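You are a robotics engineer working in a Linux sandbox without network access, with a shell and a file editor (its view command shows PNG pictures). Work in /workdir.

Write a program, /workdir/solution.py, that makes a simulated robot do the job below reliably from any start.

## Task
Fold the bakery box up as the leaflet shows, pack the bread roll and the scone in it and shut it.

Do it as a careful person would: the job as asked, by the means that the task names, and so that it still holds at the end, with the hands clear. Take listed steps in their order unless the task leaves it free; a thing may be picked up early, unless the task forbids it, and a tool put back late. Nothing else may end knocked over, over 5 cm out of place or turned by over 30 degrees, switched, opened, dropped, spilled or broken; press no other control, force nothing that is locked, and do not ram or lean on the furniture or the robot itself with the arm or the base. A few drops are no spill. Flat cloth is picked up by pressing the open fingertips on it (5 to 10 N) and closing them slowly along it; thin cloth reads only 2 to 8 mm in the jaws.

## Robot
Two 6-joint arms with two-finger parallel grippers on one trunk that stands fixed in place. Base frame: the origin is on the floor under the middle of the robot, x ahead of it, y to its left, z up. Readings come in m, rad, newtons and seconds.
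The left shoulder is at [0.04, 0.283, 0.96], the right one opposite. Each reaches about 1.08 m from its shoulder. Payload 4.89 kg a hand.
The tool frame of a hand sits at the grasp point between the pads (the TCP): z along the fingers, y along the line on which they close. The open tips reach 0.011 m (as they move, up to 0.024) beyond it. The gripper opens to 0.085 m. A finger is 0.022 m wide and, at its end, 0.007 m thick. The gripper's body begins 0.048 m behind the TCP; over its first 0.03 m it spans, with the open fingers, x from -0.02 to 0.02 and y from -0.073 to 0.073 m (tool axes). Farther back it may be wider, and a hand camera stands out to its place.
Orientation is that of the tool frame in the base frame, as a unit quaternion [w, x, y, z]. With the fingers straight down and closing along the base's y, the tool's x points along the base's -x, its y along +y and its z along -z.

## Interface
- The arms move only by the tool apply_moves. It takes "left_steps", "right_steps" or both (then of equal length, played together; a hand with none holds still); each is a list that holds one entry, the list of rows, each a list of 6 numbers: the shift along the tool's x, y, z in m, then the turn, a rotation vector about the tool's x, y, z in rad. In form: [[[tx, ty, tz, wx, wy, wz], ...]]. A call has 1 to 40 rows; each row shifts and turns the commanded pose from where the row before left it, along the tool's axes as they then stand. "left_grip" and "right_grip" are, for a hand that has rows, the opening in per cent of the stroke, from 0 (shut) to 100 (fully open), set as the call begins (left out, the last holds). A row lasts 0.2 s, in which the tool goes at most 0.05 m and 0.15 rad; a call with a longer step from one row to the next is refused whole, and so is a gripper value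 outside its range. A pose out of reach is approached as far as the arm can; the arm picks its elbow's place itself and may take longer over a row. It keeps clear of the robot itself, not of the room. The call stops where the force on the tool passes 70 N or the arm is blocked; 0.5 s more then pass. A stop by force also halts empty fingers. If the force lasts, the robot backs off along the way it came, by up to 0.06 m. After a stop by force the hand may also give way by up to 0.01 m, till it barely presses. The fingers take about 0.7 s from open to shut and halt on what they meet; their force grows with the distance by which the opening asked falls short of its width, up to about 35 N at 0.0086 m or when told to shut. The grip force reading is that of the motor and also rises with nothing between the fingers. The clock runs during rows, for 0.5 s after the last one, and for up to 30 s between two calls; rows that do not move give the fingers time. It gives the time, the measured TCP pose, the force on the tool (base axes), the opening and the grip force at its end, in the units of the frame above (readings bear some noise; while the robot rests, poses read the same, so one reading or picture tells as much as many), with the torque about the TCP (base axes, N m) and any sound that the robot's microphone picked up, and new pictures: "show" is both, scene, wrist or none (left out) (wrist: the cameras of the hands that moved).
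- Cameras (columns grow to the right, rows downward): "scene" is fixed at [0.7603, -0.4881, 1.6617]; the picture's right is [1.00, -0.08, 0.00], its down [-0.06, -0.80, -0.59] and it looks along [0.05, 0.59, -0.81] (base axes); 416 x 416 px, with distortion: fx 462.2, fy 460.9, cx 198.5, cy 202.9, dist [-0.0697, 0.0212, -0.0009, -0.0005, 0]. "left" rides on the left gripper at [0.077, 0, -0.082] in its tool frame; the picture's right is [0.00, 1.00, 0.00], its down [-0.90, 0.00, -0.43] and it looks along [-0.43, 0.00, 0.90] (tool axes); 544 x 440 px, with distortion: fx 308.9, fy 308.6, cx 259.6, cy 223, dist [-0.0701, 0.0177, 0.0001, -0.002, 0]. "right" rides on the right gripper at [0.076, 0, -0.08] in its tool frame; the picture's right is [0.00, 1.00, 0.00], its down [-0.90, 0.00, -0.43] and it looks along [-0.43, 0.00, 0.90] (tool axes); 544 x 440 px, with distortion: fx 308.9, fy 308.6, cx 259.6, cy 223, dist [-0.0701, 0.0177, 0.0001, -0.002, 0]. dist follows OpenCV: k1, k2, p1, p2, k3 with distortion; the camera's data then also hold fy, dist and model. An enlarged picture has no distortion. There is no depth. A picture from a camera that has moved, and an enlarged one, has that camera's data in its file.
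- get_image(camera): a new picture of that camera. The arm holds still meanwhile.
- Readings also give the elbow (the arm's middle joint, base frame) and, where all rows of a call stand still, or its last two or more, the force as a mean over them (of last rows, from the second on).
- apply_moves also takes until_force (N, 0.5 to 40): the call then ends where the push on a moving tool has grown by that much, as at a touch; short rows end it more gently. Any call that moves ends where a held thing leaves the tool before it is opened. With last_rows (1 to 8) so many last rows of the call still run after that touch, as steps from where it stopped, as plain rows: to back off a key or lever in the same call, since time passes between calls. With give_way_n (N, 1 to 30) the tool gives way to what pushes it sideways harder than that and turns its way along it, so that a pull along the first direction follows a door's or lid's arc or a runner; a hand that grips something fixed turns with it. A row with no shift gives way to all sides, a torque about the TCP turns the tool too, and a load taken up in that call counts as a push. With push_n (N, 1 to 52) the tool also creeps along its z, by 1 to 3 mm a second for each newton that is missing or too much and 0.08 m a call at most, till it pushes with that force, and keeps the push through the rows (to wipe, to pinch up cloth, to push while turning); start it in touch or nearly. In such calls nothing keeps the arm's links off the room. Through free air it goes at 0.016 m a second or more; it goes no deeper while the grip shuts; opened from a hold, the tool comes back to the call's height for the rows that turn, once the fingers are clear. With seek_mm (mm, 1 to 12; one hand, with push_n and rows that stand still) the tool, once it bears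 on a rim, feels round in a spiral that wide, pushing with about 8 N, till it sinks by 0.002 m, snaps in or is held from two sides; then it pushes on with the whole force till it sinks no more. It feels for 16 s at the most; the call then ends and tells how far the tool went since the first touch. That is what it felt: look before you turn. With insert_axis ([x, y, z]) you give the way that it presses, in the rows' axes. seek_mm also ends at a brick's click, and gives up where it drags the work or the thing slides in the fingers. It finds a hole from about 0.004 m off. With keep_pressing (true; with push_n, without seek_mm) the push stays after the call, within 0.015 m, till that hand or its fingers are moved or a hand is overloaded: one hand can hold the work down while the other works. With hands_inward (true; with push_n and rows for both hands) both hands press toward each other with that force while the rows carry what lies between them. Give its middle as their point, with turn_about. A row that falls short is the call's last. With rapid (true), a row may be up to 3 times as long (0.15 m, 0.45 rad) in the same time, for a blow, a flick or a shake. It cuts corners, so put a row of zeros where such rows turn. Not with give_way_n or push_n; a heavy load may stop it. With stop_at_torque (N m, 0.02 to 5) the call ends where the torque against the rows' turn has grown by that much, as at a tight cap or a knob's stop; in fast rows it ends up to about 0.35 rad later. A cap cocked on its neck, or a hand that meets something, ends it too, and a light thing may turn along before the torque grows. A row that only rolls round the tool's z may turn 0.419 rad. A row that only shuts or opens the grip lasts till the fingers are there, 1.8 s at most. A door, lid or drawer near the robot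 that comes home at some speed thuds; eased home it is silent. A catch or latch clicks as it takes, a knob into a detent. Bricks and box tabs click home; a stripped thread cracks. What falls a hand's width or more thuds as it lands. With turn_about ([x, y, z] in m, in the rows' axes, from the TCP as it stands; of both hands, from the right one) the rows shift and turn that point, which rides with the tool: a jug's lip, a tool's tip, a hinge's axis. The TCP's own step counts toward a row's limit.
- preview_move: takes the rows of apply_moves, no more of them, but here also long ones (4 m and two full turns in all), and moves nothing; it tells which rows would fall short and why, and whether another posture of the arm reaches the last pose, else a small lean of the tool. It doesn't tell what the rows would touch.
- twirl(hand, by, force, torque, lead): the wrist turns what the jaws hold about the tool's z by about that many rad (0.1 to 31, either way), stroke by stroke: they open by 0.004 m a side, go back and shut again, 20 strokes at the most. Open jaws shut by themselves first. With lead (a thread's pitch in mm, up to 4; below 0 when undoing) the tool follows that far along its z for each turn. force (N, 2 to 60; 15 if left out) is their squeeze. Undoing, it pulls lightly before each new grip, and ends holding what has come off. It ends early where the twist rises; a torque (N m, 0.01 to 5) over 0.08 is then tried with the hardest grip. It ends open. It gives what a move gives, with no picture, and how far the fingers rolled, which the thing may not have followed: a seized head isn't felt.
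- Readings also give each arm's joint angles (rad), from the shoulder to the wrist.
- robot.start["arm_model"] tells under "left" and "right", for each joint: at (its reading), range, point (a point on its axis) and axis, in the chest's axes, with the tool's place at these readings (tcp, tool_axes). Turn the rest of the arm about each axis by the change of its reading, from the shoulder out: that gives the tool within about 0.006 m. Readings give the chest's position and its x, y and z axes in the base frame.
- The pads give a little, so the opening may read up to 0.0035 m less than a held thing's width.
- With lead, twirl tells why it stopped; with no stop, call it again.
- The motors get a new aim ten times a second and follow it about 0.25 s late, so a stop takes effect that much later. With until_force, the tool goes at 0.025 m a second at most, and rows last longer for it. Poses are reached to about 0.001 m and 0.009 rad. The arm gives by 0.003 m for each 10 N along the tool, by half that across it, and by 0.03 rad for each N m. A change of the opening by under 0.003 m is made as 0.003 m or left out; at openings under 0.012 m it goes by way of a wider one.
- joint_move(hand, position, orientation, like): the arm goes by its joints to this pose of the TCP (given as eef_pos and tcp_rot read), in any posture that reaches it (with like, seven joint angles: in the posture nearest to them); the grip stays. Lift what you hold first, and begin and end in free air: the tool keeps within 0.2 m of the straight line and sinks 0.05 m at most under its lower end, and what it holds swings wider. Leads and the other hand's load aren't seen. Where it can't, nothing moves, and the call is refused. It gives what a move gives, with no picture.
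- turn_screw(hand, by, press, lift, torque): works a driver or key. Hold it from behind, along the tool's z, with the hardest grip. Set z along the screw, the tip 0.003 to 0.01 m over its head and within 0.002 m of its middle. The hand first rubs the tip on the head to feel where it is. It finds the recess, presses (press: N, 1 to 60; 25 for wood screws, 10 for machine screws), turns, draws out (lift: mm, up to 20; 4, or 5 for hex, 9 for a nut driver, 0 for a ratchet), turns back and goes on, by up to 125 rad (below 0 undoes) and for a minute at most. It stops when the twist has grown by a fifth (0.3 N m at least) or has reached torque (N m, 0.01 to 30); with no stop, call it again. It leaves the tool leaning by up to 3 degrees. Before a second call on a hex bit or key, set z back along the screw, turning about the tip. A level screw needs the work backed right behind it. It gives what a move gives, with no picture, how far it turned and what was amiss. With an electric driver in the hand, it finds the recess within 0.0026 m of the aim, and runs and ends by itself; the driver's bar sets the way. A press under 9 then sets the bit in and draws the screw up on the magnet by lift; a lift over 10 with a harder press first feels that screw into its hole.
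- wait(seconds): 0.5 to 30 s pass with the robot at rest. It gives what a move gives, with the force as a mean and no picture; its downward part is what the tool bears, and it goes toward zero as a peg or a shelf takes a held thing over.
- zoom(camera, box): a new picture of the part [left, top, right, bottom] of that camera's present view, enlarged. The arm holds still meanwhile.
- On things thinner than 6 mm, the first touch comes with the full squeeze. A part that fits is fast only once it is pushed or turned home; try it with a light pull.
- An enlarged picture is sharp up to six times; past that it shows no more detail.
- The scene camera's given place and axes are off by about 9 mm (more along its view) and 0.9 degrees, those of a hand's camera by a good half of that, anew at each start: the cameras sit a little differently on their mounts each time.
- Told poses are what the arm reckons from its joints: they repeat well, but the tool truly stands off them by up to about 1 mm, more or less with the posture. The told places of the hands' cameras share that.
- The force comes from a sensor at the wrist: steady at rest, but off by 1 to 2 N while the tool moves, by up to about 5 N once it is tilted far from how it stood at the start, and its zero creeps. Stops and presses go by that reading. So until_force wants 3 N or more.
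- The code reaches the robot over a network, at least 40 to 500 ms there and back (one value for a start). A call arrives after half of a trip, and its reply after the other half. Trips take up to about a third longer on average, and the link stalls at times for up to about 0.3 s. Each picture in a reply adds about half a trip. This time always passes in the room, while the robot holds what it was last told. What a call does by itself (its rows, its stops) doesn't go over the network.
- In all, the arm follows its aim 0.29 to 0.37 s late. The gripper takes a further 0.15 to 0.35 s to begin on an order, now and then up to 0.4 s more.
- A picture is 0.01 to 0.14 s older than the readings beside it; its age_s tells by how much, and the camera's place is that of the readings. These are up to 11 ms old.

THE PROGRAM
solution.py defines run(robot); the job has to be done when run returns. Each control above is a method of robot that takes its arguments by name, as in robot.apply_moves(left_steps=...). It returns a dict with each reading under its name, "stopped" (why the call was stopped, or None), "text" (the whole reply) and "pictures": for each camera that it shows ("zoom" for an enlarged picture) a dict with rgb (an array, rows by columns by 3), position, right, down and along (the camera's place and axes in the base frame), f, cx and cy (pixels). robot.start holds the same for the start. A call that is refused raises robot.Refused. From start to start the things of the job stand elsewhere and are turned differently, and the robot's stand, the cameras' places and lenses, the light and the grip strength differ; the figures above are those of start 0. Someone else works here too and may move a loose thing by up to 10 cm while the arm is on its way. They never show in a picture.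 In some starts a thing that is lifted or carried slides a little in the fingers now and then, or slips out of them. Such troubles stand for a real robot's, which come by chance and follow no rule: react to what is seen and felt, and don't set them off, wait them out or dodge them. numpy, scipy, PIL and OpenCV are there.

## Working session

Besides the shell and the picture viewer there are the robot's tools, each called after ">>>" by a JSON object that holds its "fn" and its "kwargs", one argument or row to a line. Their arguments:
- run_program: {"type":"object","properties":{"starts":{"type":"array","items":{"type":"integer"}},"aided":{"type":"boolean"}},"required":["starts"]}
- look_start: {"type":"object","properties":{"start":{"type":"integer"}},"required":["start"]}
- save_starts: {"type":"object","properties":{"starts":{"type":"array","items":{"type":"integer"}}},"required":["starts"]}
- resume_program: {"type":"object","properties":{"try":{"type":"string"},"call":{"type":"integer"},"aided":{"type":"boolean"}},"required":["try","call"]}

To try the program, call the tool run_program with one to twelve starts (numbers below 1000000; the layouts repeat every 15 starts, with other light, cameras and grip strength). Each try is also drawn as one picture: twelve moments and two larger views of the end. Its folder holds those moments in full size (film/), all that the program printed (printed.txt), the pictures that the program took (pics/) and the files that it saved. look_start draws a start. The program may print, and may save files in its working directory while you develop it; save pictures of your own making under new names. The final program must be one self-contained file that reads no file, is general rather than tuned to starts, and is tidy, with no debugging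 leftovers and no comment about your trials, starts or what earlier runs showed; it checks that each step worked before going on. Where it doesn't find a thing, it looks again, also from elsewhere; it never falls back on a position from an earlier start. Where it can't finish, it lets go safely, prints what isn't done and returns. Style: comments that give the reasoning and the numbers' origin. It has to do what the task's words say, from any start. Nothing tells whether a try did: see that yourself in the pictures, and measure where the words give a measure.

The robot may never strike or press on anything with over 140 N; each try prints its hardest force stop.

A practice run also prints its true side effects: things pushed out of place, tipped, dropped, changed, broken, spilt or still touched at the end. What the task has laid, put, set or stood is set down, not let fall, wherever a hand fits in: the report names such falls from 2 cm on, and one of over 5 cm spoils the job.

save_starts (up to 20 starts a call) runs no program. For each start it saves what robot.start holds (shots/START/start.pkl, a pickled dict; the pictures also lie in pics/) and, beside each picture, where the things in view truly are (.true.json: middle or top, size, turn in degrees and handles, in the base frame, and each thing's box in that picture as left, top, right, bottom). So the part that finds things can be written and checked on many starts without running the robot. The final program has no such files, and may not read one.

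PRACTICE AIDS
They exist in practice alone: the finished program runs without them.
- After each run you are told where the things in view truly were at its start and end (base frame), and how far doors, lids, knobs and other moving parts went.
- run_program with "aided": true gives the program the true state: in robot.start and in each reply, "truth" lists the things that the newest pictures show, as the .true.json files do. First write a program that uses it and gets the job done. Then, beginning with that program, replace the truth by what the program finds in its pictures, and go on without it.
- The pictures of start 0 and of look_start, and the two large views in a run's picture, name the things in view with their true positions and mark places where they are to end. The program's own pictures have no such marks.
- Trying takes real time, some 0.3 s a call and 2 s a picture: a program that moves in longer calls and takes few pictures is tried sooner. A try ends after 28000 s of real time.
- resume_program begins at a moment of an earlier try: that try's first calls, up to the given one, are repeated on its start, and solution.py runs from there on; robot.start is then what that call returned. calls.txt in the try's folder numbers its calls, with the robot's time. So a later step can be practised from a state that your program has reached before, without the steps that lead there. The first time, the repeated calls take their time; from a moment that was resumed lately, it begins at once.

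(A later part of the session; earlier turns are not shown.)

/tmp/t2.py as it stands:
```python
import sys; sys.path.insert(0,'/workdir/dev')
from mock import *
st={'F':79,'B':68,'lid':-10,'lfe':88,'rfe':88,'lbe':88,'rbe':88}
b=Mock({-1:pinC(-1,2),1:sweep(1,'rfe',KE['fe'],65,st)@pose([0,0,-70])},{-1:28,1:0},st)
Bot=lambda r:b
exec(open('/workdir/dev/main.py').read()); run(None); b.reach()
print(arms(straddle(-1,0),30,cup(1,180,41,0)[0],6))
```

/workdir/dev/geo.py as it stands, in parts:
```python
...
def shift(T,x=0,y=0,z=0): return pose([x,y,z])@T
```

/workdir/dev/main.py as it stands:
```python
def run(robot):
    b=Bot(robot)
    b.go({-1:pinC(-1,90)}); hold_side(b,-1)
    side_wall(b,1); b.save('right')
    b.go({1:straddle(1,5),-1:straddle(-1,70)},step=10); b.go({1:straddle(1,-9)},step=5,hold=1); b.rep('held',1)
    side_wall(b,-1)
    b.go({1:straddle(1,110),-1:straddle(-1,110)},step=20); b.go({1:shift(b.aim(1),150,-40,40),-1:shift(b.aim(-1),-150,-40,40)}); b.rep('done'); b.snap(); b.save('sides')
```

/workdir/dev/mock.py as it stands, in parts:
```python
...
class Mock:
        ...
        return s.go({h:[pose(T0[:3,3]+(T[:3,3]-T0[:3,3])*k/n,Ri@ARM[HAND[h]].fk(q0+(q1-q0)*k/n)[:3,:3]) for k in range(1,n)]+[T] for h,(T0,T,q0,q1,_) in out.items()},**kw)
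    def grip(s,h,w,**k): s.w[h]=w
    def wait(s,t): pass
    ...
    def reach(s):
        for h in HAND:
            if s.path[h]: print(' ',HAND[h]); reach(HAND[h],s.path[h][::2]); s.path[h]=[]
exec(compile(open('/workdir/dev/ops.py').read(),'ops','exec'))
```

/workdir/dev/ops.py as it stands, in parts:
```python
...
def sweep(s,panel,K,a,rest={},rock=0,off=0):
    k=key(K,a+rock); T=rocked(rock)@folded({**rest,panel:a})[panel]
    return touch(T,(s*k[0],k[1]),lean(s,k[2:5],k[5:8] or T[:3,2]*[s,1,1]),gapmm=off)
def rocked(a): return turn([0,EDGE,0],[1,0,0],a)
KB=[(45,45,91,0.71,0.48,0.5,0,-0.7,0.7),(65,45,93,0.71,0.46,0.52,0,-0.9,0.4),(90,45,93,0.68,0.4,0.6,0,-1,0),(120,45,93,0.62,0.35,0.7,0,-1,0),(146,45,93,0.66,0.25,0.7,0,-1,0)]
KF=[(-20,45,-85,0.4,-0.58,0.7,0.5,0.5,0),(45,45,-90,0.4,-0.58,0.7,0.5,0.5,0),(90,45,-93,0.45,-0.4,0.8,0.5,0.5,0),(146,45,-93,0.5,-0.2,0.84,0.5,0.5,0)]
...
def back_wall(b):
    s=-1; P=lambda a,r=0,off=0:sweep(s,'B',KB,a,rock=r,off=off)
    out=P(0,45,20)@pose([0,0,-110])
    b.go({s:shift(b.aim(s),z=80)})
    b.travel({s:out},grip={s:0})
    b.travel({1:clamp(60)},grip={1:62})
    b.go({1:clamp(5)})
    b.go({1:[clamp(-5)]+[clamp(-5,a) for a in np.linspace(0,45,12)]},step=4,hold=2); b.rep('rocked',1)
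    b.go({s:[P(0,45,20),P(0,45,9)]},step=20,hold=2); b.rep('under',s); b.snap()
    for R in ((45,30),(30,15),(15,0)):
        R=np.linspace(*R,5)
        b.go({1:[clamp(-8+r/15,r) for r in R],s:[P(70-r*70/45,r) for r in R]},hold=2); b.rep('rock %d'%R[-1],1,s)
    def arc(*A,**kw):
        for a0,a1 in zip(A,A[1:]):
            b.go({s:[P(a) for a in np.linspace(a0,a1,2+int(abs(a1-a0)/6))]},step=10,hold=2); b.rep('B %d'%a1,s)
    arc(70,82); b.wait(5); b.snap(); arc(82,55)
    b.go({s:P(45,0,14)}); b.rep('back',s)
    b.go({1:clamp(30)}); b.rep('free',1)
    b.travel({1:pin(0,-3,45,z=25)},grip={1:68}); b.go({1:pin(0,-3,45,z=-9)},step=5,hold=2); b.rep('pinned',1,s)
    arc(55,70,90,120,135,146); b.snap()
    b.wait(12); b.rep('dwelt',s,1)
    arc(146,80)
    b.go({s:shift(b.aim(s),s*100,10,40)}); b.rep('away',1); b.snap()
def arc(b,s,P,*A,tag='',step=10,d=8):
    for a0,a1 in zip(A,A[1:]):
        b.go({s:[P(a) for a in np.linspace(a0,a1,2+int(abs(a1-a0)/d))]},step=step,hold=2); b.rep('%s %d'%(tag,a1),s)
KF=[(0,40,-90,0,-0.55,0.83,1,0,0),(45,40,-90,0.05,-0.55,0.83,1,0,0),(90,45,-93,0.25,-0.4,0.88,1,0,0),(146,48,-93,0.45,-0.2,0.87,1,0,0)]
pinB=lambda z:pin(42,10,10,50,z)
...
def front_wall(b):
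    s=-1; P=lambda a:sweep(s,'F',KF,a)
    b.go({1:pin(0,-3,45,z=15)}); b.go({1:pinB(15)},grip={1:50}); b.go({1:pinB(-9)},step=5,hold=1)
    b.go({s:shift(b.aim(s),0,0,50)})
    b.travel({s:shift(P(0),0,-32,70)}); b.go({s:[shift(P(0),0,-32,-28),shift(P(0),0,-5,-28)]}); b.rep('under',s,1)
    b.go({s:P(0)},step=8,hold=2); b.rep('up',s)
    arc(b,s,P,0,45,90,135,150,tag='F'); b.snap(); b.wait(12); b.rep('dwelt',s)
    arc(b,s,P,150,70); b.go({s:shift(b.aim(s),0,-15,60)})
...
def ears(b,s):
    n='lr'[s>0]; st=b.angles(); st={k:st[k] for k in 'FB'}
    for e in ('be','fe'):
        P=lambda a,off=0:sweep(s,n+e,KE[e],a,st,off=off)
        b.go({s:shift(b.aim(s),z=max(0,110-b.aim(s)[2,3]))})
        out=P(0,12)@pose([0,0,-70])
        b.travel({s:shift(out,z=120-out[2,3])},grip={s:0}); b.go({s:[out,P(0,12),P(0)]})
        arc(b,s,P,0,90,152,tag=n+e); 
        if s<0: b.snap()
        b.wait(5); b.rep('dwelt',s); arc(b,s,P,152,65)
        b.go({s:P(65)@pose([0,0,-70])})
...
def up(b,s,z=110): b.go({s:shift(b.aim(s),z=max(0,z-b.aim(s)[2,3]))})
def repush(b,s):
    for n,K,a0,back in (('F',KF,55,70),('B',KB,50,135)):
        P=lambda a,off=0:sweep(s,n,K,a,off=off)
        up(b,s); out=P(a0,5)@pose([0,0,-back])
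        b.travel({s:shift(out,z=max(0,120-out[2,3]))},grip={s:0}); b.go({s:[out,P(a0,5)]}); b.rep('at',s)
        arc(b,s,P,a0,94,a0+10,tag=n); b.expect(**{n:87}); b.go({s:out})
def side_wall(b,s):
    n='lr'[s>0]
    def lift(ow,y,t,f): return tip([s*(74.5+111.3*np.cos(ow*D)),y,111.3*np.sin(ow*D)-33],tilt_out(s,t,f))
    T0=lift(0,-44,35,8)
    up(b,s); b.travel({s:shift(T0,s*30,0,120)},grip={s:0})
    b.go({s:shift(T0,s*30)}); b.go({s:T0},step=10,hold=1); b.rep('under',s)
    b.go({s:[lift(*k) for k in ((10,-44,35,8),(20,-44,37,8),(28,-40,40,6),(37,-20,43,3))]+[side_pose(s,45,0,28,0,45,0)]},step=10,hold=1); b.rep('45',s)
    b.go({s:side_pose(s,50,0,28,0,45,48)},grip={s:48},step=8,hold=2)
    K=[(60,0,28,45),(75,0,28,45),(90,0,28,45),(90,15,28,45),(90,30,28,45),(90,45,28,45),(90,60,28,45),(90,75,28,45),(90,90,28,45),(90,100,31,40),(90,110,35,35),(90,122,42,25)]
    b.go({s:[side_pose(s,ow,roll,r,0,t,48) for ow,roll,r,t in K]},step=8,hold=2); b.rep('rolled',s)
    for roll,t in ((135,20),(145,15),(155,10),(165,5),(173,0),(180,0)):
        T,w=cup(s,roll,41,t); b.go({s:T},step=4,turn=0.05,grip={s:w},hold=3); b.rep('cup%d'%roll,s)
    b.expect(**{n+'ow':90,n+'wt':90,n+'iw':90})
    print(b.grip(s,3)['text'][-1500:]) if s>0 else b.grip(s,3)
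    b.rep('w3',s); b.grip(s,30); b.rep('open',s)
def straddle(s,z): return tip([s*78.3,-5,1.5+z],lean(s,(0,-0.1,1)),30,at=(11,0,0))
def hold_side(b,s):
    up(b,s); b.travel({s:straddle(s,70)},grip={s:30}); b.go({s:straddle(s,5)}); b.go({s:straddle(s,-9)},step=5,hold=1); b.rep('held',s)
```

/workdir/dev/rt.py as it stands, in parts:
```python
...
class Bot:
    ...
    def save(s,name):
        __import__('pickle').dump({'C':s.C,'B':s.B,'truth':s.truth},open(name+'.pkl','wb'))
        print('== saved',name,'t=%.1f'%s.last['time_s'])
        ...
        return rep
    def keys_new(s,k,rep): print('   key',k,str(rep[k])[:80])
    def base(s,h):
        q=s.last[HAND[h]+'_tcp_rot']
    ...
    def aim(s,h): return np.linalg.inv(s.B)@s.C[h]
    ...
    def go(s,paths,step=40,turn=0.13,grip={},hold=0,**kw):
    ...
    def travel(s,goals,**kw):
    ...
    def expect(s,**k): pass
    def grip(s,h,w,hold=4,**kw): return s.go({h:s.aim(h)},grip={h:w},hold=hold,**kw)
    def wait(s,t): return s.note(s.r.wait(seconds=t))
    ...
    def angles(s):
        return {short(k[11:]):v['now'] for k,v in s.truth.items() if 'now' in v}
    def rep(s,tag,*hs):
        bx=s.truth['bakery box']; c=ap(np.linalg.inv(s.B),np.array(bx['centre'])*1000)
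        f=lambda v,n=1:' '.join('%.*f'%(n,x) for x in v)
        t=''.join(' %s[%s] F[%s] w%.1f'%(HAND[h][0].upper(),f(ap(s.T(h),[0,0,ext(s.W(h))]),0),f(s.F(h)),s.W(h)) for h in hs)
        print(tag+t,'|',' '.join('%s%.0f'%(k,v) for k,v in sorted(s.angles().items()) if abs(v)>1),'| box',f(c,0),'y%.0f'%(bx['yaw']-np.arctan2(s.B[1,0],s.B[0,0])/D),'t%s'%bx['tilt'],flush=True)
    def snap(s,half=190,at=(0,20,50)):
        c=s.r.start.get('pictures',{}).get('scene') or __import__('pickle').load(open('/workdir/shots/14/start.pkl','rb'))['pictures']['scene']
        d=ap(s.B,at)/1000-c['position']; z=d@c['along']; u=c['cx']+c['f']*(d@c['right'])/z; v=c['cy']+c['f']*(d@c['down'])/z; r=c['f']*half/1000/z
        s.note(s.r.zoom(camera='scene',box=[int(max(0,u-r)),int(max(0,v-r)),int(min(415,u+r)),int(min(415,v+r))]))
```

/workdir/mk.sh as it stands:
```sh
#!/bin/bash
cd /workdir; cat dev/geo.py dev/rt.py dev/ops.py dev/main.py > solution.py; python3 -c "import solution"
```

```bash
cd /workdir; sed -i "s/def grip(s,h,w,\*\*k): s.w\[h\]=w/def grip(s,h,w,**k): s.w[h]=w; return {'text':''}/" dev/mock.py; python3 /tmp/t2.py | grep -v "side_wall:105"; ./mk.sh
```

```text
  hold_side:111 L>low:pad+ 5 L>base:pad- 5 L>TABLE:pad- 6
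  hold_side:111 L>TABLE:pad- -8 L>base:pad- -4 L>low:pad+ -3 L>lfe:mid+ 6 L>lbe:mid+ 6
  side_wall:99 R>riw:back+ 1
  side_wall:100 R>riw:pad+ -4
  side_wall:103 R>rfe:pad- 4 R>rbe:pad- 4

  run:5 L>low:pad+ 2 L>base:pad- 2 L>TABLE:pad- 4 R>base:pad+ 5 R>TABLE:pad- 6
  run:5 R>TABLE:pad- -8 R>base:pad+ -4 R>rwt:mid- 4 R>row:mid- 4 R>riw:mid+ 4 R>rfe:mid- 6 R>rbe:mid- 6
  side_wall:99 L>liw:back- 1
  side_wall:100 L>liw:pad- -4
  side_wall:103 L>lfe:pad+ 4 L>lbe:pad+ 4
  run:7 R>base:pad+ 3 R>TABLE:pad- 4
  left
   near BAD err0 q1 -23..25 q2 -12..34 q3 126..159 q4 132..188 q5 45..92 q6 -69..25 wristz 102 body 81 out 541
   mid  ok  err0 q1 -14..20 q2 7..35 q3 107..137 q4 133..174 q5 45..92 q6 -73..20 wristz 102 body 160 out 546
   far  ok  err0 q1 -9..19 q2 20..44 q3 88..119 q4 127..164 q5 45..92 q6 -74..19 wristz 102 body 262 out 537
   diag ok  err0 q1 5..24 q2 5..49 q3 102..151 q4 129..232 q5 63..95 q6 -23..69 wristz 102 body 23 out 452
  right
   near ok  err0 q1 -11..32 q2 -6..38 q3 119..157 q4 133..199 q5 45..93 q6 -8..32 wristz 102 body 76 out 503
   mid  ok  err0 q1 -8..24 q2 9..37 q3 104..137 q4 133..179 q5 45..92 q6 -7..24 wristz 102 body 168 out 518
   far  ok  err0 q1 -9..19 q2 20..43 q3 88..119 q4 127..165 q5 45..92 q6 -9..19 wristz 102 body 264 out 537
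   diag ok  err0 q1 -1..21 q2 34..61 q3 51..94 q4 78..138 q5 55..90 q6 -51..-24 wristz 102 body 378 out 487
 near 27 coup-/coup+ mid 27 coup-/coup+ far 27 coup-/coup+ diag 27 coup-/coup+
```

>>> {"fn": "resume_program", "kwargs": {
  "try": "026_start14",
  "call": 101,
  "aided": true
}}

```text
start 14: the program ran to its end; ended at 337 s after 42 calls; force stops 0; side effects: rollbox right side is still touched; rollbox right inner is still touched; picture: runs/028_start14/film.png
truly, at the start (base frame, m): bakery box middle [0.537, 0.013, 0.741], turned -83.0 degrees; bread roll middle [0.679, -0.282, 0.768], turned -90.0 degrees; bakery box inside top [0.541, 0.014, 0.742], turned -83.0 degrees; scone middle [0.679, -0.378, 0.768], turned -90.0 degrees; bakery box left wall top middle [0.521, 0.149, 0.741], turned to -0.0 degrees (shut 90.0, open 0.0); bakery box left outer wall middle [0.524, 0.12, 0.741], turned to -0.0 degrees (shut 90.0, open 0.0); bakery box left inner wall middle [0.517, 0.178, 0.741], turned to -0.0 degrees (shut 90.0, open 0.0); bakery box left back ear middle [0.601, 0.122, 0.741], turned to 0.0 degrees (shut 90.0, open 0.0); bakery box left front ear middle [0.45, 0.104, 0.741], turned to -0.0 degrees (shut 90.0, open 0.0); bakery box back wall middle [0.615, 0.022, 0.741], turned to -0.0 degrees (shut 90.0, open 0.0); bakery box left lid wing middle [0.681, 0.124, 0.741], turned to 0.0 degrees (shut 90.0, open 0.0); bakery box front wall middle [0.46, 0.004, 0.741], turned to 0.0 degrees (shut 90.0, open 0.0); bakery box lid middle [0.691, 0.032, 0.741], turned to -0.0 degrees (shut 90.0, open 0.0); bakery box right back ear middle [0.625, -0.078, 0.741], turned to 0.0 degrees (shut 90.0, open 0.0); bakery box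 right outer wall middle [0.55, -0.094, 0.741], turned to -0.0 degrees (shut 90.0, open 0.0); bakery box tuck flap middle [0.764, 0.041, 0.741], turned to -0.0 degrees (shut 90.0, open 0.0)
truly, at the end (base frame, m): bakery box middle [0.391, -0.134, 0.882], turned -92.0 degrees; bread roll middle [0.679, -0.282, 0.768], turned -90.0 degrees; bakery box inside top [0.395, -0.134, 0.883], turned -92.0 degrees; scone middle [0.679, -0.378, 0.768], turned -90.0 degrees; bakery box right inner wall middle [0.389, -0.195, 0.924], turned to 113.8 degrees (shut 90.0, open 0.0); bakery box right outer wall middle [0.388, -0.211, 0.919], turned to 89.6 degrees (shut 90.0, open 0.0); bakery box right wall top middle [0.389, -0.206, 0.947], turned to 38.0 degrees (shut 90.0, open 0.0); bakery box right front ear middle [0.352, -0.207, 0.921], turned to 89.3 degrees (shut 90.0, open 0.0); bakery box right back ear middle [0.425, -0.21, 0.921], turned to 89.3 degrees (shut 90.0, open 0.0); bakery box front wall middle [0.334, -0.129, 0.907], turned to 75.1 degrees (shut 90.0, open 0.0); bakery box back wall middle [0.449, -0.133, 0.908], turned to 75.0 degrees (shut 90.0, open 0.0); bakery box right lid wing middle [0.475, -0.217, 0.991], turned to 0.0 degrees (shut 90.0, open 0.0); bakery box lid middle [0.478, -0.125, 0.979], turned to -10.1 degrees (shut 90.0, open 0.0); bakery box left front ear middle [0.358, -0.055, 0.903], turned to 100.8 degrees (shut 90.0, open 0.0); bakery box left back ear middle [0.431, -0.058, 0.903], turned to 100.2 degrees (shut 90.0, open 0.0); bakery box left outer wall middle [0.395, -0.04, 0.895], turned to 65.8 degrees (shut 90.0, open 0.0)
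truly, parts that move: bakery box left wall top turns from 90 (shut) to 0 (open) degrees: -0 at the start, -0 to 10.8 on the way, 10.5 at the end; bakery box left outer wall turns from 90 (shut) to 0 (open) degrees: -0 at the start, -0 to 121.6 on the way, 65.8 at the end; bakery box left inner wall turns from 90 (shut) to 0 (open) degrees: -0 at the start, -0 to 7.9 on the way, 7.9 at the end; bakery box left back ear turns from 90 (shut) to 0 (open) degrees: 0 at the start, 0 to 172 on the way, 100.2 at the end; bakery box left front ear turns from 90 (shut) to 0 (open) degrees: -0 at the start, -0 to 172 on the way, 100.8 at the end; bakery box back wall turns from 90 (shut) to 0 (open) degrees: -0 at the start, -0 to 75 on the way, 75 at the end; bakery box left lid wing turns from 90 (shut) to 0 (open) degrees: 0 at the start, 0 to 1.4 on the way, 1.3 at the end; bakery box front wall turns from 90 (shut) to 0 (open) degrees: 0 at the start, 0 to 79.3 on the way, 75.1 at the end
, 2.103, 2.55, 1.569, 0.541]
right_elbow: [0.2111, -0.324, 1.3451]
right joints allow a turn about the tool's z of: [2.443, -3.491]
chest position: [-0.0002, 0.0001, 0.9599]
chest axes: [[1.0, 0.0, 0.0004], [0.0, 1.0, 0.0], [-0.0004, 0.0, 1.0]]
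w3 R[77 1 17] F[-3.2 2.3 6.6] w8.9 | B70 F75 lbe85 lfe88 lid-10 llw1 rbe90 rfe90 riw124 row90 rwt52 | box -0 1 1 y0 t0
open R[75 1 23] F[-5.3 -0.6 6.9] w31.6 | B70 F76 lbe85 lfe88 lid-10 llw1 rbe89 rfe89 riw112 row90 rwt39 | box -0 1 1 y0 t0
== saved right t=294.7
   key stopped in row 4 (left hand) the held thing left the tool; the commanded pose is now the measured one
held R[78 7 2] F[3.3 -1.5 21.4] w32.9 | B71 F76 lbe85 lfe88 lid-10 llw1 rbe89 rfe90 riw114 row90 rwt35 | box 13 5 1 y0 t0
under L[-186 -45 -33] F[-0.2 -0.7 -0.5] w0.0 | B72 F76 lbe85 lfe88 lid-10 llw1 rbe89 rfe89 riw114 row90 rwt35 | box 13 5 1 y0 t0
45 L[-152 -0 52] F[-0.2 -1.5 -0.7] w0.0 | B73 F76 lbe85 lfe88 lid-10 liw8 llw1 low33 lwt8 rbe89 rfe89 riw114 row90 rwt35 | box 13 5 1 y0 t0
rolled L[-65 -0 30] F[-4.6 -0.7 9.1] w50.8 | B74 F75 lbe171 lfe172 lid-10 liw2 llw1 low119 lwt1 rbe89 rfe89 riw114 row90 rwt35 | box 13 5 1 y0 t0
cup135 L[-66 0 31] F[-6.1 -5.2 23.9] w40.4 | B74 F74 lbe172 lfe172 lid-10 liw2 llw1 low122 lwt1 rbe89 rfe89 riw113 row90 rwt35 | box 13 5 1 y0 t0
cup145 L[-68 0 21] F[-3.7 0.1 6.8] w33.6 | B74 F74 lbe168 lfe169 lid-10 liw2 llw1 low117 lwt1 rbe89 rfe89 riw113 row90 rwt36 | box 13 5 1 y0 t0
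cup155 L[-71 0 18] F[-3.2 -0.5 4.6] w25.6 | B74 F74 lbe166 lfe167 lid-10 liw2 llw1 low116 lwt4 rbe89 rfe89 riw113 row90 rwt36 | box 13 5 1 y0 t0
cup165 L[-74 -0 17] F[-2.8 0.5 4.0] w18.0 | B74 F74 lbe163 lfe164 lid-10 liw2 llw1 low115 lwt3 rbe89 rfe89 riw113 row90 rwt36 | box 13 5 1 y0 t0
cup173 L[-77 -0 15] F[-2.7 1.0 2.1] w11.5 | B74 F74 lbe160 lfe161 lid-10 liw4 llw1 low114 lwt5 rbe89 rfe89 riw113 row90 rwt36 | box 13 5 1 y0 t0
cup180 L[-79 -0 14] F[-0.1 0.6 0.7] w6.7 | B74 F75 lbe148 lfe148 lid-10 liw6 llw1 low111 lwt7 rbe89 rfe89 riw113 row90 rwt36 | box 13 5 1 y0 t0
w3 L[-79 -1 14] F[-0.4 0.7 0.7] w2.9 | B75 F75 lbe146 lfe146 lid-10 liw7 llw1 low110 lwt8 rbe89 rfe89 riw113 row90 rwt36 | box 13 5 1 y0 t0
open L[-81 -0 14] F[-6.4 1.4 0.6] w29.3 | B75 F75 lbe170 lfe170 lid-10 liw6 llw1 low117 lwt11 rbe89 rfe89 riw113 row90 rwt36 | box 13 5 1 y0 t0
done | B75 F75 lbe101 lfe101 lid-10 liw8 llw1 low66 lwt10 rbe89 rfe89 riw114 row90 rwt38 | box 163 -34 142 y-1 t7
   key 2.39 times; it has an f, cx and cy of its own 
== saved sides t=337.2
```

```bash
cd /workdir; cut -c1-220 runs/028_start14/printed.txt | head -32
```

```text
   key left joints allow a turn about the tool's z of [1.745, -4.189]
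   key stopped in row 3 (left hand) the held thing left the tool; the commanded pose is now the measured one
   key left_mean force [-0.42, -0.13, -0.56]
   key right_mean force [0.03, 0.65, 0.58]
held L[-78 6 2] F[-2.6 -3.7 23.5] w31.2 | B68 F79 lbe85 lfe88 lid-10 llw1 rbe87 rfe90 | box -1 -0 1 y0 t0
under R[186 -45 -33] F[-0.1 -0.3 0.4] w0.0 | B68 F79 lbe85 lfe88 lid-10 llw1 rbe87 rfe90 | box 0 0 1 y0 t0
45 R[152 -1 53] F[-0.1 0.2 -1.0] w0.0 | B68 F79 lbe85 lfe88 lid-10 llw1 rbe87 rfe90 riw7 row39 rwt8 | box 0 0 1 y0 t0
rolled R[64 -0 31] F[0.1 -1.0 8.8] w49.6 | B69 F75 lbe85 lfe88 lid-10 llw1 rbe115 rfe122 riw72 row99 rwt39 | box -0 1 1 y0 t0
cup135 R[63 0 32] F[-3.4 -2.8 23.4] w42.0 | B70 F75 lbe85 lfe88 lid-10 llw1 rbe113 rfe119 riw81 row98 rwt34 | box -0 1 1 y0 t0
   OFF 1 14.6 0.04 []
cup145 R[63 0 34] F[-9.5 -5.9 32.8] w36.4 | B70 F74 lbe85 lfe88 lid-10 llw1 rbe110 rfe116 riw88 row98 rwt30 | box -0 1 1 y0 t0
cup155 R[68 0 25] F[-8.6 -2.8 27.9] w26.4 | B69 F72 lbe85 lfe88 lid-10 llw1 rbe91 rfe91 riw116 row90 rwt28 | box -0 1 1 y0 t0
cup165 R[70 1 22] F[-8.0 0.6 13.7] w23.2 | B69 F73 lbe85 lfe88 lid-10 llw1 rbe89 rfe90 riw115 row90 rwt36 | box -0 1 1 y0 t0
cup173 R[74 1 20] F[-8.4 2.4 10.2] w16.3 | B70 F74 lbe85 lfe88 lid-10 llw1 rbe89 rfe90 riw119 row90 rwt44 | box -0 1 1 y0 t0
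cup180 R[76 1 18] F[-7.1 2.7 7.2] w11.2 | B70 F74 lbe85 lfe88 lid-10 llw1 rbe90 rfe90 riw122 row90 rwt50 | box -0 1 1 y0 t0
time_s: 292.0
left_eef_pos: [0.4335, 0.1055, 0.7658]
left_tcp_rot: [0.05, 0.011, 0.999, -0.002]
left_contact_force: [-2.8, 1.7, 23.2]
left_mean force: [-2.67, 1.68, 23.21]
left_ft_torque: [0.01, 0.3, -0.05]
left_gripper_width: 0.0307
left_finger_force: 2.8
left_joint angles: [0.442, 0.422, 0.0, 2.253, 2.768, 1.609, 0.419]
left_elbow: [0.2151, 0.339, 1.3482]
right_eef_pos: [0.427, -0.0496, 0.7816]
right_tcp_rot: [0.004, 0.006, 1.0, 0.004]
right_contact_force: [2.0, 2.8, 5.5]
right_mean force: [2.37, 3.14, 6.62]
right_ft_torque: [0.06, -0.19, 0.01]
right_gripper_width: 0.0089
right_finger_force: 15.7
```

```bash
cd /workdir
python3 - <<'E'
p='/workdir/dev/ops.py'; s=open(p).read()
s=s.replace("(146,45,93,0.66,0.25,0.7,0,-1,0)]","(146,45,93,0.66,0.25,0.7,0,-1,0)]")
s=s.replace("arc(55,70,90,120,135,146); b.snap()","arc(55,90,153)").replace("arc(146,80)","arc(153,80); b.expect(B=85,lid=-10)")
s=s.replace("b.rep('under',s); b.snap()","b.rep('under',s)").replace("b.wait(5); b.snap(); arc(82,55)","b.wait(5); arc(82,55)").replace("b.rep('away',1); b.snap()","b.rep('away',1)")
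s=s.replace("arc(b,s,P,0,45,90,135,150,tag='F'); b.snap();","arc(b,s,P,0,150,tag='F');")
s=s.replace("arc(b,s,P,0,90,152,tag=n+e); \n        if s<0: b.snap()\n        b.wait(5); b.rep('dwelt',s); arc(b,s,P,152,65)","arc(b,s,P,0,152,tag=n+e); b.wait(5); arc(b,s,P,152,65); b.expect(**{n+e:88})")
s=s.replace("st=b.angles(); st={k:st[k] for k in 'FB'}","st={'F':85,'B':83}")
i=s.index('def repush'); j=s.index('def side_wall')
s=s[:i]+'''def repush(b,s):
    for n,K,a0,d in (('F',KF,62,(20,-30,50)),('B',KB,62,(110,10,30))):
        P=lambda a,off=0:sweep(s,n,K,a,off=off)
        up(b,s); out=shift(P(a0),s*d[0],d[1],d[2])
        b.travel({s:shift(out,z=max(0,120-out[2,3]))},grip={s:0}); b.go({s:[out,P(a0)]}); b.rep('at',s)
        arc(b,s,P,a0,94,tag=n); b.wait(2); arc(b,s,P,94,75); b.expect(**{n:87}); b.go({s:out})
'''+s[j:]
s=s.replace("K=[(60,0,28,45),(75,0,28,45),(90,0,28,45),(90,15,28,45),(90,30,28,45),(90,45,28,45),(90,60,28,45),(90,75,28,45),(90,90,28,45),(90,100,31,40),(90,110,35,35),(90,122,42,25)]",
"K=[(60,0,32,45),(75,0,36,45),(90,0,38,45),(90,15,38,45),(90,30,36,45),(90,45,34,45),(90,60,32,45),(90,75,30,45),(90,90,29,45),(90,100,31,40),(90,110,35,35),(90,122,42,25)]")
s=s.replace("    print(b.grip(s,3)['text'][-1500:]) if s>0 else b.grip(s,3)\n","    b.grip(s,3)\n")
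open(p,'w').write(s)
p='/workdir/dev/rt.py'; s=open(p).read()
s=s.replace("def keys_new(s,k,rep): print('   key',k,str(rep[k])[:80])","def keys_new(s,k,rep):\n        if not any(x in k for x in ('mean force','stopped in row','joints allow','times;')): print('   key',k,str(rep[k])[:80])")
open(p,'w').write(s)
E
cat > dev/main.py <<'E'
def run(robot):
    b=Bot(robot)
    back_wall(b); front_wall(b); b.expect(F=87); b.save('front')
    b.go({1:pinB(100)}); b.go({1:shift(b.aim(1),150,-20,20)})
    hold_side(b,-1); ears(b,1)
    b.go({-1:straddle(-1,100)}); b.go({-1:shift(b.aim(-1),-90,-20,20)})
    hold_side(b,1); ears(b,-1); b.save('ears'); b.expect(F=79,B=74)
    repush(b,-1); b.save('repush')
    side_wall(b,-1); b.save('left')
    b.go({-1:straddle(-1,5),1:straddle(1,70)},step=10); b.go({-1:straddle(-1,-9)},step=5,hold=1); b.rep('held',-1)
    side_wall(b,1)
    b.go({1:straddle(1,110),-1:straddle(-1,110)},step=20); b.go({1:shift(b.aim(1),150,-40,40),-1:shift(b.aim(-1),-150,-40,40)}); b.rep('done'); b.snap(); b.save('sides')
E
cat > /tmp/t2.py <<'E'
import sys; sys.path.insert(0,'/workdir/dev')
from mock import *
st={'F':87,'B':85,'lid':-10}
b=Mock({-1:shift(sweep(-1,'F',KF,70),0,-15,60),1:pinB(0)},{-1:0,1:50},st)
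Bot=lambda r:b
back_wall=front_wall=lambda b:0
exec(open('/workdir/dev/main.py').read()); run(None); b.reach()
E
python3 /tmp/t2.py | grep -v "pad[+-] [234] [LR]>[lr]be:pad[+-] [234]$"; ./mk.sh
```

```text
  hold_side:109 L>low:pad+ 5 L>base:pad- 5 L>TABLE:pad- 7
  hold_side:109 L>TABLE:pad- -7 L>base:pad- -4 L>low:pad+ -3
  ears:71 R>rbe:pad+ 1 R>TABLE:pad- 6 R>rlw:mid+ 7
  ears:72 R>rbe:pad+ -4 R>rlw:mid+ 3
  ears:71 R>rfe:pad+ 1
  ears:72 R>rfe:pad+ -4 R>F:knuck- 4
  ears:72 R>rfe:knuck- 2 R>F:knuck- 4
  run:6 L>low:pad+ 2 L>base:pad- 2 L>TABLE:pad- 3
  hold_side:109 R>row:pad- 5 R>base:pad+ 5 R>TABLE:pad- 7
  hold_side:109 R>TABLE:pad- -7 R>base:pad+ -4 R>row:pad- -3 R>rfe:mid- 6
  ears:71 L>lbe:pad- 1 L>TABLE:pad+ 6 L>llw:mid- 7
  ears:72 L>lbe:pad- -4 L>llw:mid- 3
  ears:71 L>lfe:pad- 1
  ears:72 L>lfe:pad+ -4 L>F:knuck+ 4
  ears:72 L>lfe:knuck+ 2 L>F:knuck+ 4
  repush:91 L>F:pad+ -3
  repush:91 L>F:pad+ -3
  repush:90 L>llw:body 6
  repush:91 L>llw:coup- -18 L>lid:mid- -12 L>tuck:coup- -5 L>B:pad+ -4 L>lbe:back+ 3
  repush:91 L>llw:coup- -18 L>lid:mid- -12 L>tuck:coup- -5 L>B:pad+ -4 L>lbe:back+ 3
  side_wall:97 L>liw:back- 1
  side_wall:98 L>liw:pad- -4
  side_wall:101 L>lbe:pad+ 4 L>lfe:pad+ 4
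  side_wall:103 L>lbe:pad+ 2 L>lfe:pad+ 2
  side_wall:103 L>lbe:pad+ 2 L>lfe:pad+ 2
  side_wall:103 L>lbe:pad+ 2 L>lfe:pad+ 2
  run:10 R>row:pad- 2 R>base:pad+ 2 R>TABLE:pad- 4 L>base:pad- 5 L>TABLE:pad- 6
  run:10 L>TABLE:pad- -8 L>base:pad- -4 L>lwt:mid+ 4 L>liw:mid- 4 L>low:mid+ 4 L>lfe:mid+ 6
  side_wall:97 R>riw:back+ 1
  side_wall:98 R>riw:pad+ -4
  side_wall:103 R>rbe:pad- 2 R>rfe:pad- 2
  run:12 L>base:pad- 3 L>TABLE:pad- 4
  left
   near BAD err0 q1 -23..43 q2 -14..39 q3 103..159 q4 85..201 q5 43..104 q6 -63..25 wristz 102 body 78 out 556
   mid  ok  err0 q1 -14..31 q2 5..52 q3 76..142 q4 75..194 q5 43..98 q6 -70..20 wristz 102 body 118 out 555
   far  ok  err0 q1 -9..26 q2 19..66 q3 46..125 q4 62..185 q5 42..96 q6 -72..20 wristz 102 body 191 out 541
   diag ok  err0 q1 -16..45 q2 3..49 q3 101..151 q4 128..232 q5 31..120 q6 -15..81 wristz 102 body 23 out 567
  right
   near ok  err0 q1 -11..35 q2 -6..38 q3 116..157 q4 119..198 q5 43..96 q6 -18..35 wristz 102 body 76 out 503
   mid  ok  err0 q1 -8..27 q2 9..44 q3 95..138 q4 109..183 q5 44..95 q6 -18..27 wristz 102 body 164 out 518
   far  ok  err0 q1 -9..22 q2 20..54 q3 72..124 q4 98..173 q5 44..94 q6 -19..21 wristz 102 body 242 out 537
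   diag BAD err975 q1 -1..23 q2 8..112 q3 2..164 q4 -66..143 q5 44..90 q6 -51..-22 wristz -99 body 61 out 477
```

```bash
cd /workdir; cp runs/018_start14/dragged.pkl dev/state.pkl; ./mk.sh
```

```text
(no output)
```

>>> {"fn": "resume_program", "kwargs": {
  "try": "018_start14",
  "call": 10,
  "aided": true
}}

```text
start 14: the program ran to its end; ended at 341 s after 127 calls; force stops 0; side effects: none; picture: runs/029_start14/film.png
truly, at the start (base frame, m): bakery box middle [0.537, 0.013, 0.741], turned -83.0 degrees; bread roll middle [0.679, -0.282, 0.768], turned -90.0 degrees; bakery box inside top [0.541, 0.014, 0.742], turned -83.0 degrees; scone middle [0.679, -0.378, 0.768], turned -90.0 degrees; bakery box left wall top middle [0.521, 0.149, 0.741], turned to -0.0 degrees (shut 90.0, open 0.0); bakery box left outer wall middle [0.524, 0.12, 0.741], turned to -0.0 degrees (shut 90.0, open 0.0); bakery box left inner wall middle [0.517, 0.178, 0.741], turned to -0.0 degrees (shut 90.0, open 0.0); bakery box left back ear middle [0.601, 0.122, 0.741], turned to 0.0 degrees (shut 90.0, open 0.0); bakery box left front ear middle [0.45, 0.104, 0.741], turned to -0.0 degrees (shut 90.0, open 0.0); bakery box back wall middle [0.615, 0.022, 0.741], turned to -0.0 degrees (shut 90.0, open 0.0); bakery box left lid wing middle [0.681, 0.124, 0.741], turned to 0.0 degrees (shut 90.0, open 0.0); bakery box front wall middle [0.46, 0.004, 0.741], turned to 0.0 degrees (shut 90.0, open 0.0); bakery box lid middle [0.691, 0.032, 0.741], turned to -0.0 degrees (shut 90.0, open 0.0); bakery box right back ear middle [0.625, -0.078, 0.741], turned to 0.0 degrees (shut 90.0, open 0.0); bakery box right outer wall middle [0.55, -0.094,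 0.741], turned to -0.0 degrees (shut 90.0, open 0.0); bakery box tuck flap middle [0.764, 0.041, 0.741], turned to -0.0 degrees (shut 90.0, open 0.0)
truly, at the end (base frame, m): bakery box middle [0.426, 0.029, 0.741], turned -91.0 degrees; bread roll middle [0.679, -0.282, 0.768], turned -90.0 degrees; bakery box inside top [0.43, 0.029, 0.742], turned -91.0 degrees; scone middle [0.679, -0.378, 0.768], turned -90.0 degrees; bakery box left lid wing middle [0.498, 0.12, 0.844], turned to 1.3 degrees (shut 90.0, open 0.0); bakery box right lid wing middle [0.495, -0.065, 0.843], turned to 0.0 degrees (shut 90.0, open 0.0); bakery box left wall top middle [0.428, 0.107, 0.795], turned to 81.8 degrees (shut 90.0, open 0.0); bakery box right wall top middle [0.425, -0.05, 0.795], turned to 88.6 degrees (shut 90.0, open 0.0); bakery box left front ear middle [0.398, 0.108, 0.767], turned to 89.4 degrees (shut 90.0, open 0.0); bakery box left outer wall middle [0.428, 0.11, 0.768], turned to 89.5 degrees (shut 90.0, open 0.0); bakery box right front ear middle [0.395, -0.049, 0.767], turned to 89.4 degrees (shut 90.0, open 0.0); bakery box right outer wall middle [0.425, -0.052, 0.768], turned to 89.5 degrees (shut 90.0, open 0.0); bakery box left inner wall middle [0.428, 0.105, 0.769], turned to 97.4 degrees (shut 90.0, open 0.0); bakery box right inner wall middle [0.425, -0.047, 0.769], turned to 90.6 degrees (shut 90.0, open 0.0); bakery box left back ear middle [0.458, 0.107, 0.767], turned to 89.4 degrees (shut 90.0, open 0.0); bakery box right back ear middle [0.455, -0.051, 0.767], turned to 89.4 degrees (shut 90.0, open 0.0)
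truly, parts that move: bakery box left wall top turns from 90 (shut) to 0 (open) degrees: -0 at the start, -0 to 97.2 on the way, 81.8 at the end; bakery box left outer wall turns from 90 (shut) to 0 (open) degrees: -0 at the start, -0 to 90.4 on the way, 89.5 at the end; bakery box left inner wall turns from 90 (shut) to 0 (open) degrees: -0 at the start, -0 to 102.2 on the way, 97.4 at the end; bakery box left back ear turns from 90 (shut) to 0 (open) degrees: 0 at the start, -18.3 to 143.8 on the way, 89.4 at the end; bakery box left front ear turns from 90 (shut) to 0 (open) degrees: -0 at the start, -21.5 to 153.5 on the way, 89.4 at the end; bakery box back wall turns from 90 (shut) to 0 (open) degrees: -0 at the start, -1.6 to 145.7 on the way, 87.3 at the end; bakery box left lid wing turns from 90 (shut) to 0 (open) degrees: 0 at the start, 0 to 1.5 on the way, 1.3 at the end; bakery box front wall turns from 90 (shut) to 0 (open) degrees: 0 at the start, -1.6 to 146.8 on the way, 87.8 at the end
-1 -0 1 y1 t0
cup165 L[-73 0 15] F[0.1 0.3 0.2] w18.0 | B85 F88 lbe89 lfe89 lid-16 liw69 llw1 low89 lwt94 rbe85 rfe90 | box 0 0 1 y1 t0
cup173 L[-76 0 16] F[0.9 0.5 2.7] w14.4 | B85 F88 lbe89 lfe89 lid-16 liw83 llw1 low89 lwt86 rbe85 rfe90 | box -1 -2 1 y0 t0
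cup180 L[-79 -0 15] F[-0.0 -0.4 4.6] w6.5 | B85 F88 lbe90 lfe90 lid-16 liw102 llw1 low90 lwt78 rbe85 rfe90 | box -1 -2 1 y0 t0
w3 L[-79 -0 15] F[-0.1 -0.2 3.3] w6.5 | B85 F88 lbe90 lfe90 lid-16 liw102 llw1 low90 lwt78 rbe85 rfe90 | box -1 -2 1 y0 t0
open L[-79 -0 15] F[-0.1 0.4 0.8] w29.5 | B85 F88 lbe89 lfe89 lid-16 liw98 llw1 low90 lwt81 rbe85 rfe90 | box -1 -2 1 y0 t0
== saved left t=297.4
held L[-76 6 1] F[3.5 -1.9 17.5] w31.6 | B85 F88 lbe89 lfe89 lid-16 liw98 llw1 low90 lwt81 rbe85 rfe90 | box -1 -2 1 y0 t0
under R[185 -45 -32] F[-0.2 0.2 0.2] w0.0 | B85 F88 lbe89 lfe89 lid-16 liw98 llw1 low90 lwt81 rbe85 rfe90 | box -1 -2 1 y0 t0
45 R[152 -1 53] F[-0.4 -0.5 0.1] w0.0 | B85 F88 lbe89 lfe89 lid-16 liw98 llw1 low90 lwt81 rbe85 rfe90 riw7 row38 rwt8 | box -1 -2 1 y0 t0
rolled R[64 -1 28] F[-0.1 0.3 1.3] w48.8 | B84 F88 lbe89 lfe89 lid-16 liw98 llw1 low90 lwt82 rbe90 rfe90 riw22 row90 rwt94 | box -1 -2 1 y0 t0
cup135 R[65 -1 22] F[-0.6 -0.3 1.4] w37.9 | B85 F88 lbe89 lfe89 lid-16 liw98 llw1 low90 lwt82 rbe90 rfe90 riw34 row90 rwt97 | box -1 -2 1 y0 t0
cup145 R[67 -1 20] F[-1.0 -0.7 0.8] w31.9 | B85 F88 lbe89 lfe89 lid-16 liw98 llw1 low90 lwt82 rbe90 rfe90 riw43 row90 rwt100 | box -1 -2 1 y0 t0
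cup155 R[71 -1 17] F[-1.4 -0.7 0.2] w25.6 | B86 F88 lbe89 lfe89 lid-16 liw98 llw1 low90 lwt82 rbe90 rfe90 riw53 row90 rwt101 | box -1 -2 1 y0 t0
cup165 R[73 -1 16] F[-3.2 -1.1 2.0] w19.2 | B86 F88 lbe89 lfe89 lid-16 liw97 llw1 low90 lwt82 rbe89 rfe89 riw62 row90 rwt101 | box -1 -2 1 y0 t0
cup173 R[73 -1 17] F[-8.9 1.4 4.0] w16.8 | B86 F88 lbe89 lfe89 lid-16 liw97 llw1 low90 lwt82 rbe89 rfe89 riw67 row89 rwt97 | box -1 -2 1 y0 t0
   !! heard: click
   key heard click
cup180 R[78 -1 16] F[-3.4 -1.0 7.5] w6.5 | B87 F88 lbe89 lfe89 lid-16 liw97 llw1 low90 lwt82 rbe89 rfe89 riw92 row90 rwt88 | box -1 -2 1 y0 t0
w3 R[78 -1 16] F[-2.8 -0.8 5.2] w6.5 | B87 F88 lbe89 lfe89 lid-16 liw97 llw1 low90 lwt82 rbe89 rfe89 riw92 row90 rwt88 | box -1 -1 1 y0 t0
open R[78 -1 17] F[0.1 -0.3 -0.2] w29.5 | B87 F88 lbe89 lfe89 lid-16 liw97 llw1 low90 lwt82 rbe89 rfe89 riw91 row90 rwt89 | box -1 -2 1 y0 t0
done | B87 F88 lbe89 lfe89 lid-16 liw97 llw1 low90 lwt82 rbe89 rfe89 riw91 row90 rwt89 | box -1 -2 1 y0 t0
== saved sides t=340.9
```

```bash
cd /workdir; cut -c1-200 runs/029_start14/printed.txt | head -40
```

```text
rocked R[9 -19 15] F[-3.2 -9.3 10.9] w63.6 | B-2 | box 0 -8 20 y1 t42
under L[-45 71 68] F[-0.1 -1.4 -0.1] w0.0 | B2 llw2 | box 0 -8 20 y1 t43
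rock 30 R[10 -15 13] F[-0.4 -9.4 14.6] w64.0 L[-45 75 64] F[0.7 0.2 0.2] w0.0 | B25 llw1 | box 0 -4 14 y0 t29
rock 15 R[9 -12 9] F[-0.7 -6.0 16.5] w64.0 L[-45 79 51] F[-0.0 -0.2 0.5] w0.0 | B49 llw1 | box 0 -1 8 y0 t14
rock 0 R[9 -9 5] F[-0.9 -1.3 17.6] w64.0 L[-45 77 37] F[0.4 0.4 1.2] w0.0 | B70 llw1 | box 0 0 1 y0 t0
B 82 L[-45 69 41] F[0.1 0.3 -1.0] w0.0 | B82 llw1 | box 0 0 1 y0 t0
B 55 L[-45 84 28] F[-0.3 -1.5 0.3] w0.0 | B56 llw1 | box 0 0 1 y0 t0
back L[-45 98 11] F[-0.3 -2.0 0.6] w0.0 | B43 llw1 | box 0 0 1 y0 t0
free R[10 -10 35] F[0.2 -0.2 0.0] w61.2 | B42 llw1 | box 1 -1 1 y1 t0
pinned R[-1 5 9] F[-0.1 -1.0 21.5] w69.6 L[-45 98 11] F[-0.2 -1.9 0.5] w0.0 | B42 llw1 | box 0 -2 1 y1 t0
B 90 L[-45 62 43] F[0.6 -0.0 -0.0] w0.0 | B88 llw1 | box 0 -2 1 y1 t0
B 153 L[-45 20 30] F[-0.5 7.0 5.6] w0.0 | B145 lbe-14 lid-33 llw1 rbe-14 | box 0 -2 1 y1 t0
dwelt L[-45 19 29] F[-0.3 5.3 4.6] w0.0 R[-1 5 9] F[-0.8 -1.6 22.0] w69.6 | B146 lbe-18 lid-34 llw1 rbe-18 | box 0 -2 1 y1 t0
B 80 L[-45 69 40] F[0.3 -1.9 0.2] w0.0 | B83 lbe-7 lid-16 llw1 rbe-7 | box 0 -2 1 y1 t0
away R[-1 5 9] F[0.5 -1.6 22.4] w69.6 | B83 lbe-7 lid-16 llw1 rbe-7 | box 0 -2 1 y1 t0
under L[-40 -96 -40] F[-1.9 -6.8 -0.8] w0.0 R[41 22 3] F[2.6 -1.4 20.5] w51.6 | B83 F-2 lbe-7 lid-16 llw1 rbe-7 | box 0 -1 1 y1 t0
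up L[-40 -90 -13] F[-0.8 -2.1 -2.7] w0.0 | B83 F28 lbe-7 lid-16 llw1 rbe-7 | box 0 0 1 y0 t0
F 150 L[-48 -19 29] F[1.1 -6.7 3.9] w0.0 | B82 F146 lbe-7 lfe-17 lid-16 llw1 rbe-7 rfe-17 | box -0 1 1 y0 t0
dwelt L[-48 -19 29] F[1.7 -5.1 2.6] w0.0 | B82 F147 lbe-7 lfe-22 lid-16 llw1 rbe-7 rfe-22 | box -0 1 1 y0 t0
 70 L[-43 -77 35] F[0.0 0.2 -0.8] w0.0 | B82 F88 lbe-7 lfe-9 lid-16 llw1 rbe-7 rfe-9 | box -0 1 1 y0 t0
== saved front t=124.2
held L[-78 6 2] F[-1.3 -4.3 22.5] w31.6 | B82 F88 lbe-7 lfe-9 lid-16 llw1 rbe-7 rfe-9 | box 0 0 1 y0 t0
rbe 152 R[58 28 19] F[0.4 -0.0 1.0] w0.0 | B76 F88 lbe-7 lfe-9 lid-16 llw1 rbe145 rfe-9 | box -0 1 1 y0 t0
 65 R[100 30 19] F[-1.8 -0.4 0.1] w0.0 | B75 F88 lbe-7 lfe-9 lid-16 llw1 rbe85 rfe-9 | box -0 1 1 y0 t0
rfe 152 R[59 -28 17] F[-0.0 0.3 0.9] w0.0 | B75 F82 lbe-7 lfe-9 lid-16 llw1 rbe85 rfe154 | box -0 1 1 y0 t0
 65 R[102 -31 17] F[-1.0 -0.2 1.0] w0.0 | B75 F81 lbe-7 lfe-9 lid-16 llw1 rbe85 rfe90 | box -0 1 1 y0 t0
held R[78 6 2] F[1.4 -3.5 22.5] w31.6 | B75 F81 lbe-7 lfe-9 lid-16 llw1 rbe85 rfe90 | box -0 1 1 y0 t0
lbe 152 L[-57 29 19] F[-0.3 -0.8 -0.9] w0.0 | B77 F81 lbe144 lfe-9 lid-16 llw1 rbe85 rfe90 | box -0 1 1 y0 t0
 65 L[-100 30 19] F[0.8 -1.3 -0.4] w0.0 | B76 F81 lbe84 lfe-9 lid-16 llw1 rbe85 rfe90 | box -0 1 1 y0 t0
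lfe 152 L[-59 -27 18] F[-0.1 0.2 -0.5] w0.0 | B76 F81 lbe84 lfe154 lid-16 llw1 rbe85 rfe90 | box -0 1 1 y0 t0
 65 L[-102 -31 18] F[0.6 -0.2 -0.4] w0.0 | B76 F80 lbe84 lfe90 lid-16 llw1 rbe85 rfe90 | box -0 1 1 y0 t0
== saved ears t=231.6
at L[-42 -82 30] F[0.2 -0.2 -0.6] w0.0 | B76 F80 lbe84 lfe90 lid-16 llw1 rbe85 rfe90 | box -0 1 1 y0 t0
F 94 L[-45 -59 44] F[0.4 -0.7 -1.1] w0.0 | B76 F89 lbe84 lfe90 lid-16 llw1 rbe85 rfe90 | box -0 1 1 y0 t0
 75 L[-43 -74 38] F[-0.2 0.3 -0.7] w0.0 | B76 F88 lbe84 lfe90 lid-16 llw1 rbe85 rfe90 | box -0 1 1 y0 t0
at L[-45 80 32] F[-0.4 -1.4 0.3] w0.0 | B76 F88 lbe84 lfe90 lid-16 llw1 rbe85 rfe90 | box -0 1 1 y0 t0
B 94 L[-45 59 44] F[-1.7 2.7 -0.3] w0.0 | B92 F88 lbe84 lfe90 lid-16 llw1 rbe85 rfe90 | box -1 -1 1 y2 t0
 75 L[-45 72 39] F[0.0 -2.2 0.2] w0.0 | B84 F88 lbe84 lfe90 lid-16 llw1 rbe85 rfe90 | box -1 -1 1 y2 t0
== saved repush t=262.3
under L[-185 -45 -33] F[0.3 -0.7 -0.5] w0.0 | B84 F88 lbe84 lfe90 lid-16 llw1 rbe85 rfe90 | box -1 -1 1 y2 t0
```

```bash
cd /workdir; cut -c1-200 runs/029_start14/printed.txt | sed -n 41,48p
ls runs/029_start14/pics; tail -3 runs/029_start14/calls.txt
```

```text
45 L[-151 -2 53] F[-0.3 -1.5 -1.3] w0.0 | B83 F88 lbe84 lfe90 lid-16 liw7 llw1 low40 lwt8 rbe85 rfe90 | box -1 -0 1 y1 t0
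rolled L[-64 -1 27] F[-0.3 -0.3 1.0] w48.4 | B83 F88 lbe91 lfe90 lid-16 liw31 llw1 low90 lwt86 rbe85 rfe90 | box -1 -0 1 y1 t0
cup135 L[-64 -1 23] F[-1.1 -0.0 1.7] w36.7 | B84 F88 lbe90 lfe90 lid-16 liw41 llw1 low90 lwt91 rbe85 rfe90 | box -1 -0 1 y1 t0
cup145 L[-68 -1 20] F[-1.5 0.3 1.4] w29.3 | B84 F88 lbe90 lfe90 lid-16 liw50 llw1 low90 lwt94 rbe85 rfe90 | box -1 -0 1 y1 t0
cup155 L[-70 -0 16] F[0.6 -0.1 0.9] w25.2 | B85 F88 lbe90 lfe90 lid-16 liw56 llw1 low90 lwt97 rbe85 rfe90 | box -1 -0 1 y1 t0
cup165 L[-73 0 15] F[0.1 0.3 0.2] w18.0 | B85 F88 lbe89 lfe89 lid-16 liw69 llw1 low89 lwt94 rbe85 rfe90 | box 0 0 1 y1 t0
cup173 L[-76 0 16] F[0.9 0.5 2.7] w14.4 | B85 F88 lbe89 lfe89 lid-16 liw83 llw1 low89 lwt86 rbe85 rfe90 | box -1 -2 1 y0 t0
cup180 L[-79 -0 15] F[-0.0 -0.4 4.6] w6.5 | B85 F88 lbe90 lfe90 lid-16 liw102 llw1 low90 lwt78 rbe85 rfe90 | box -1 -2 1 y0 t0
171_zoom.json
171_zoom.png
135 338.9 s apply_moves
136 340.9 s apply_moves
137 341.0 s zoom
```

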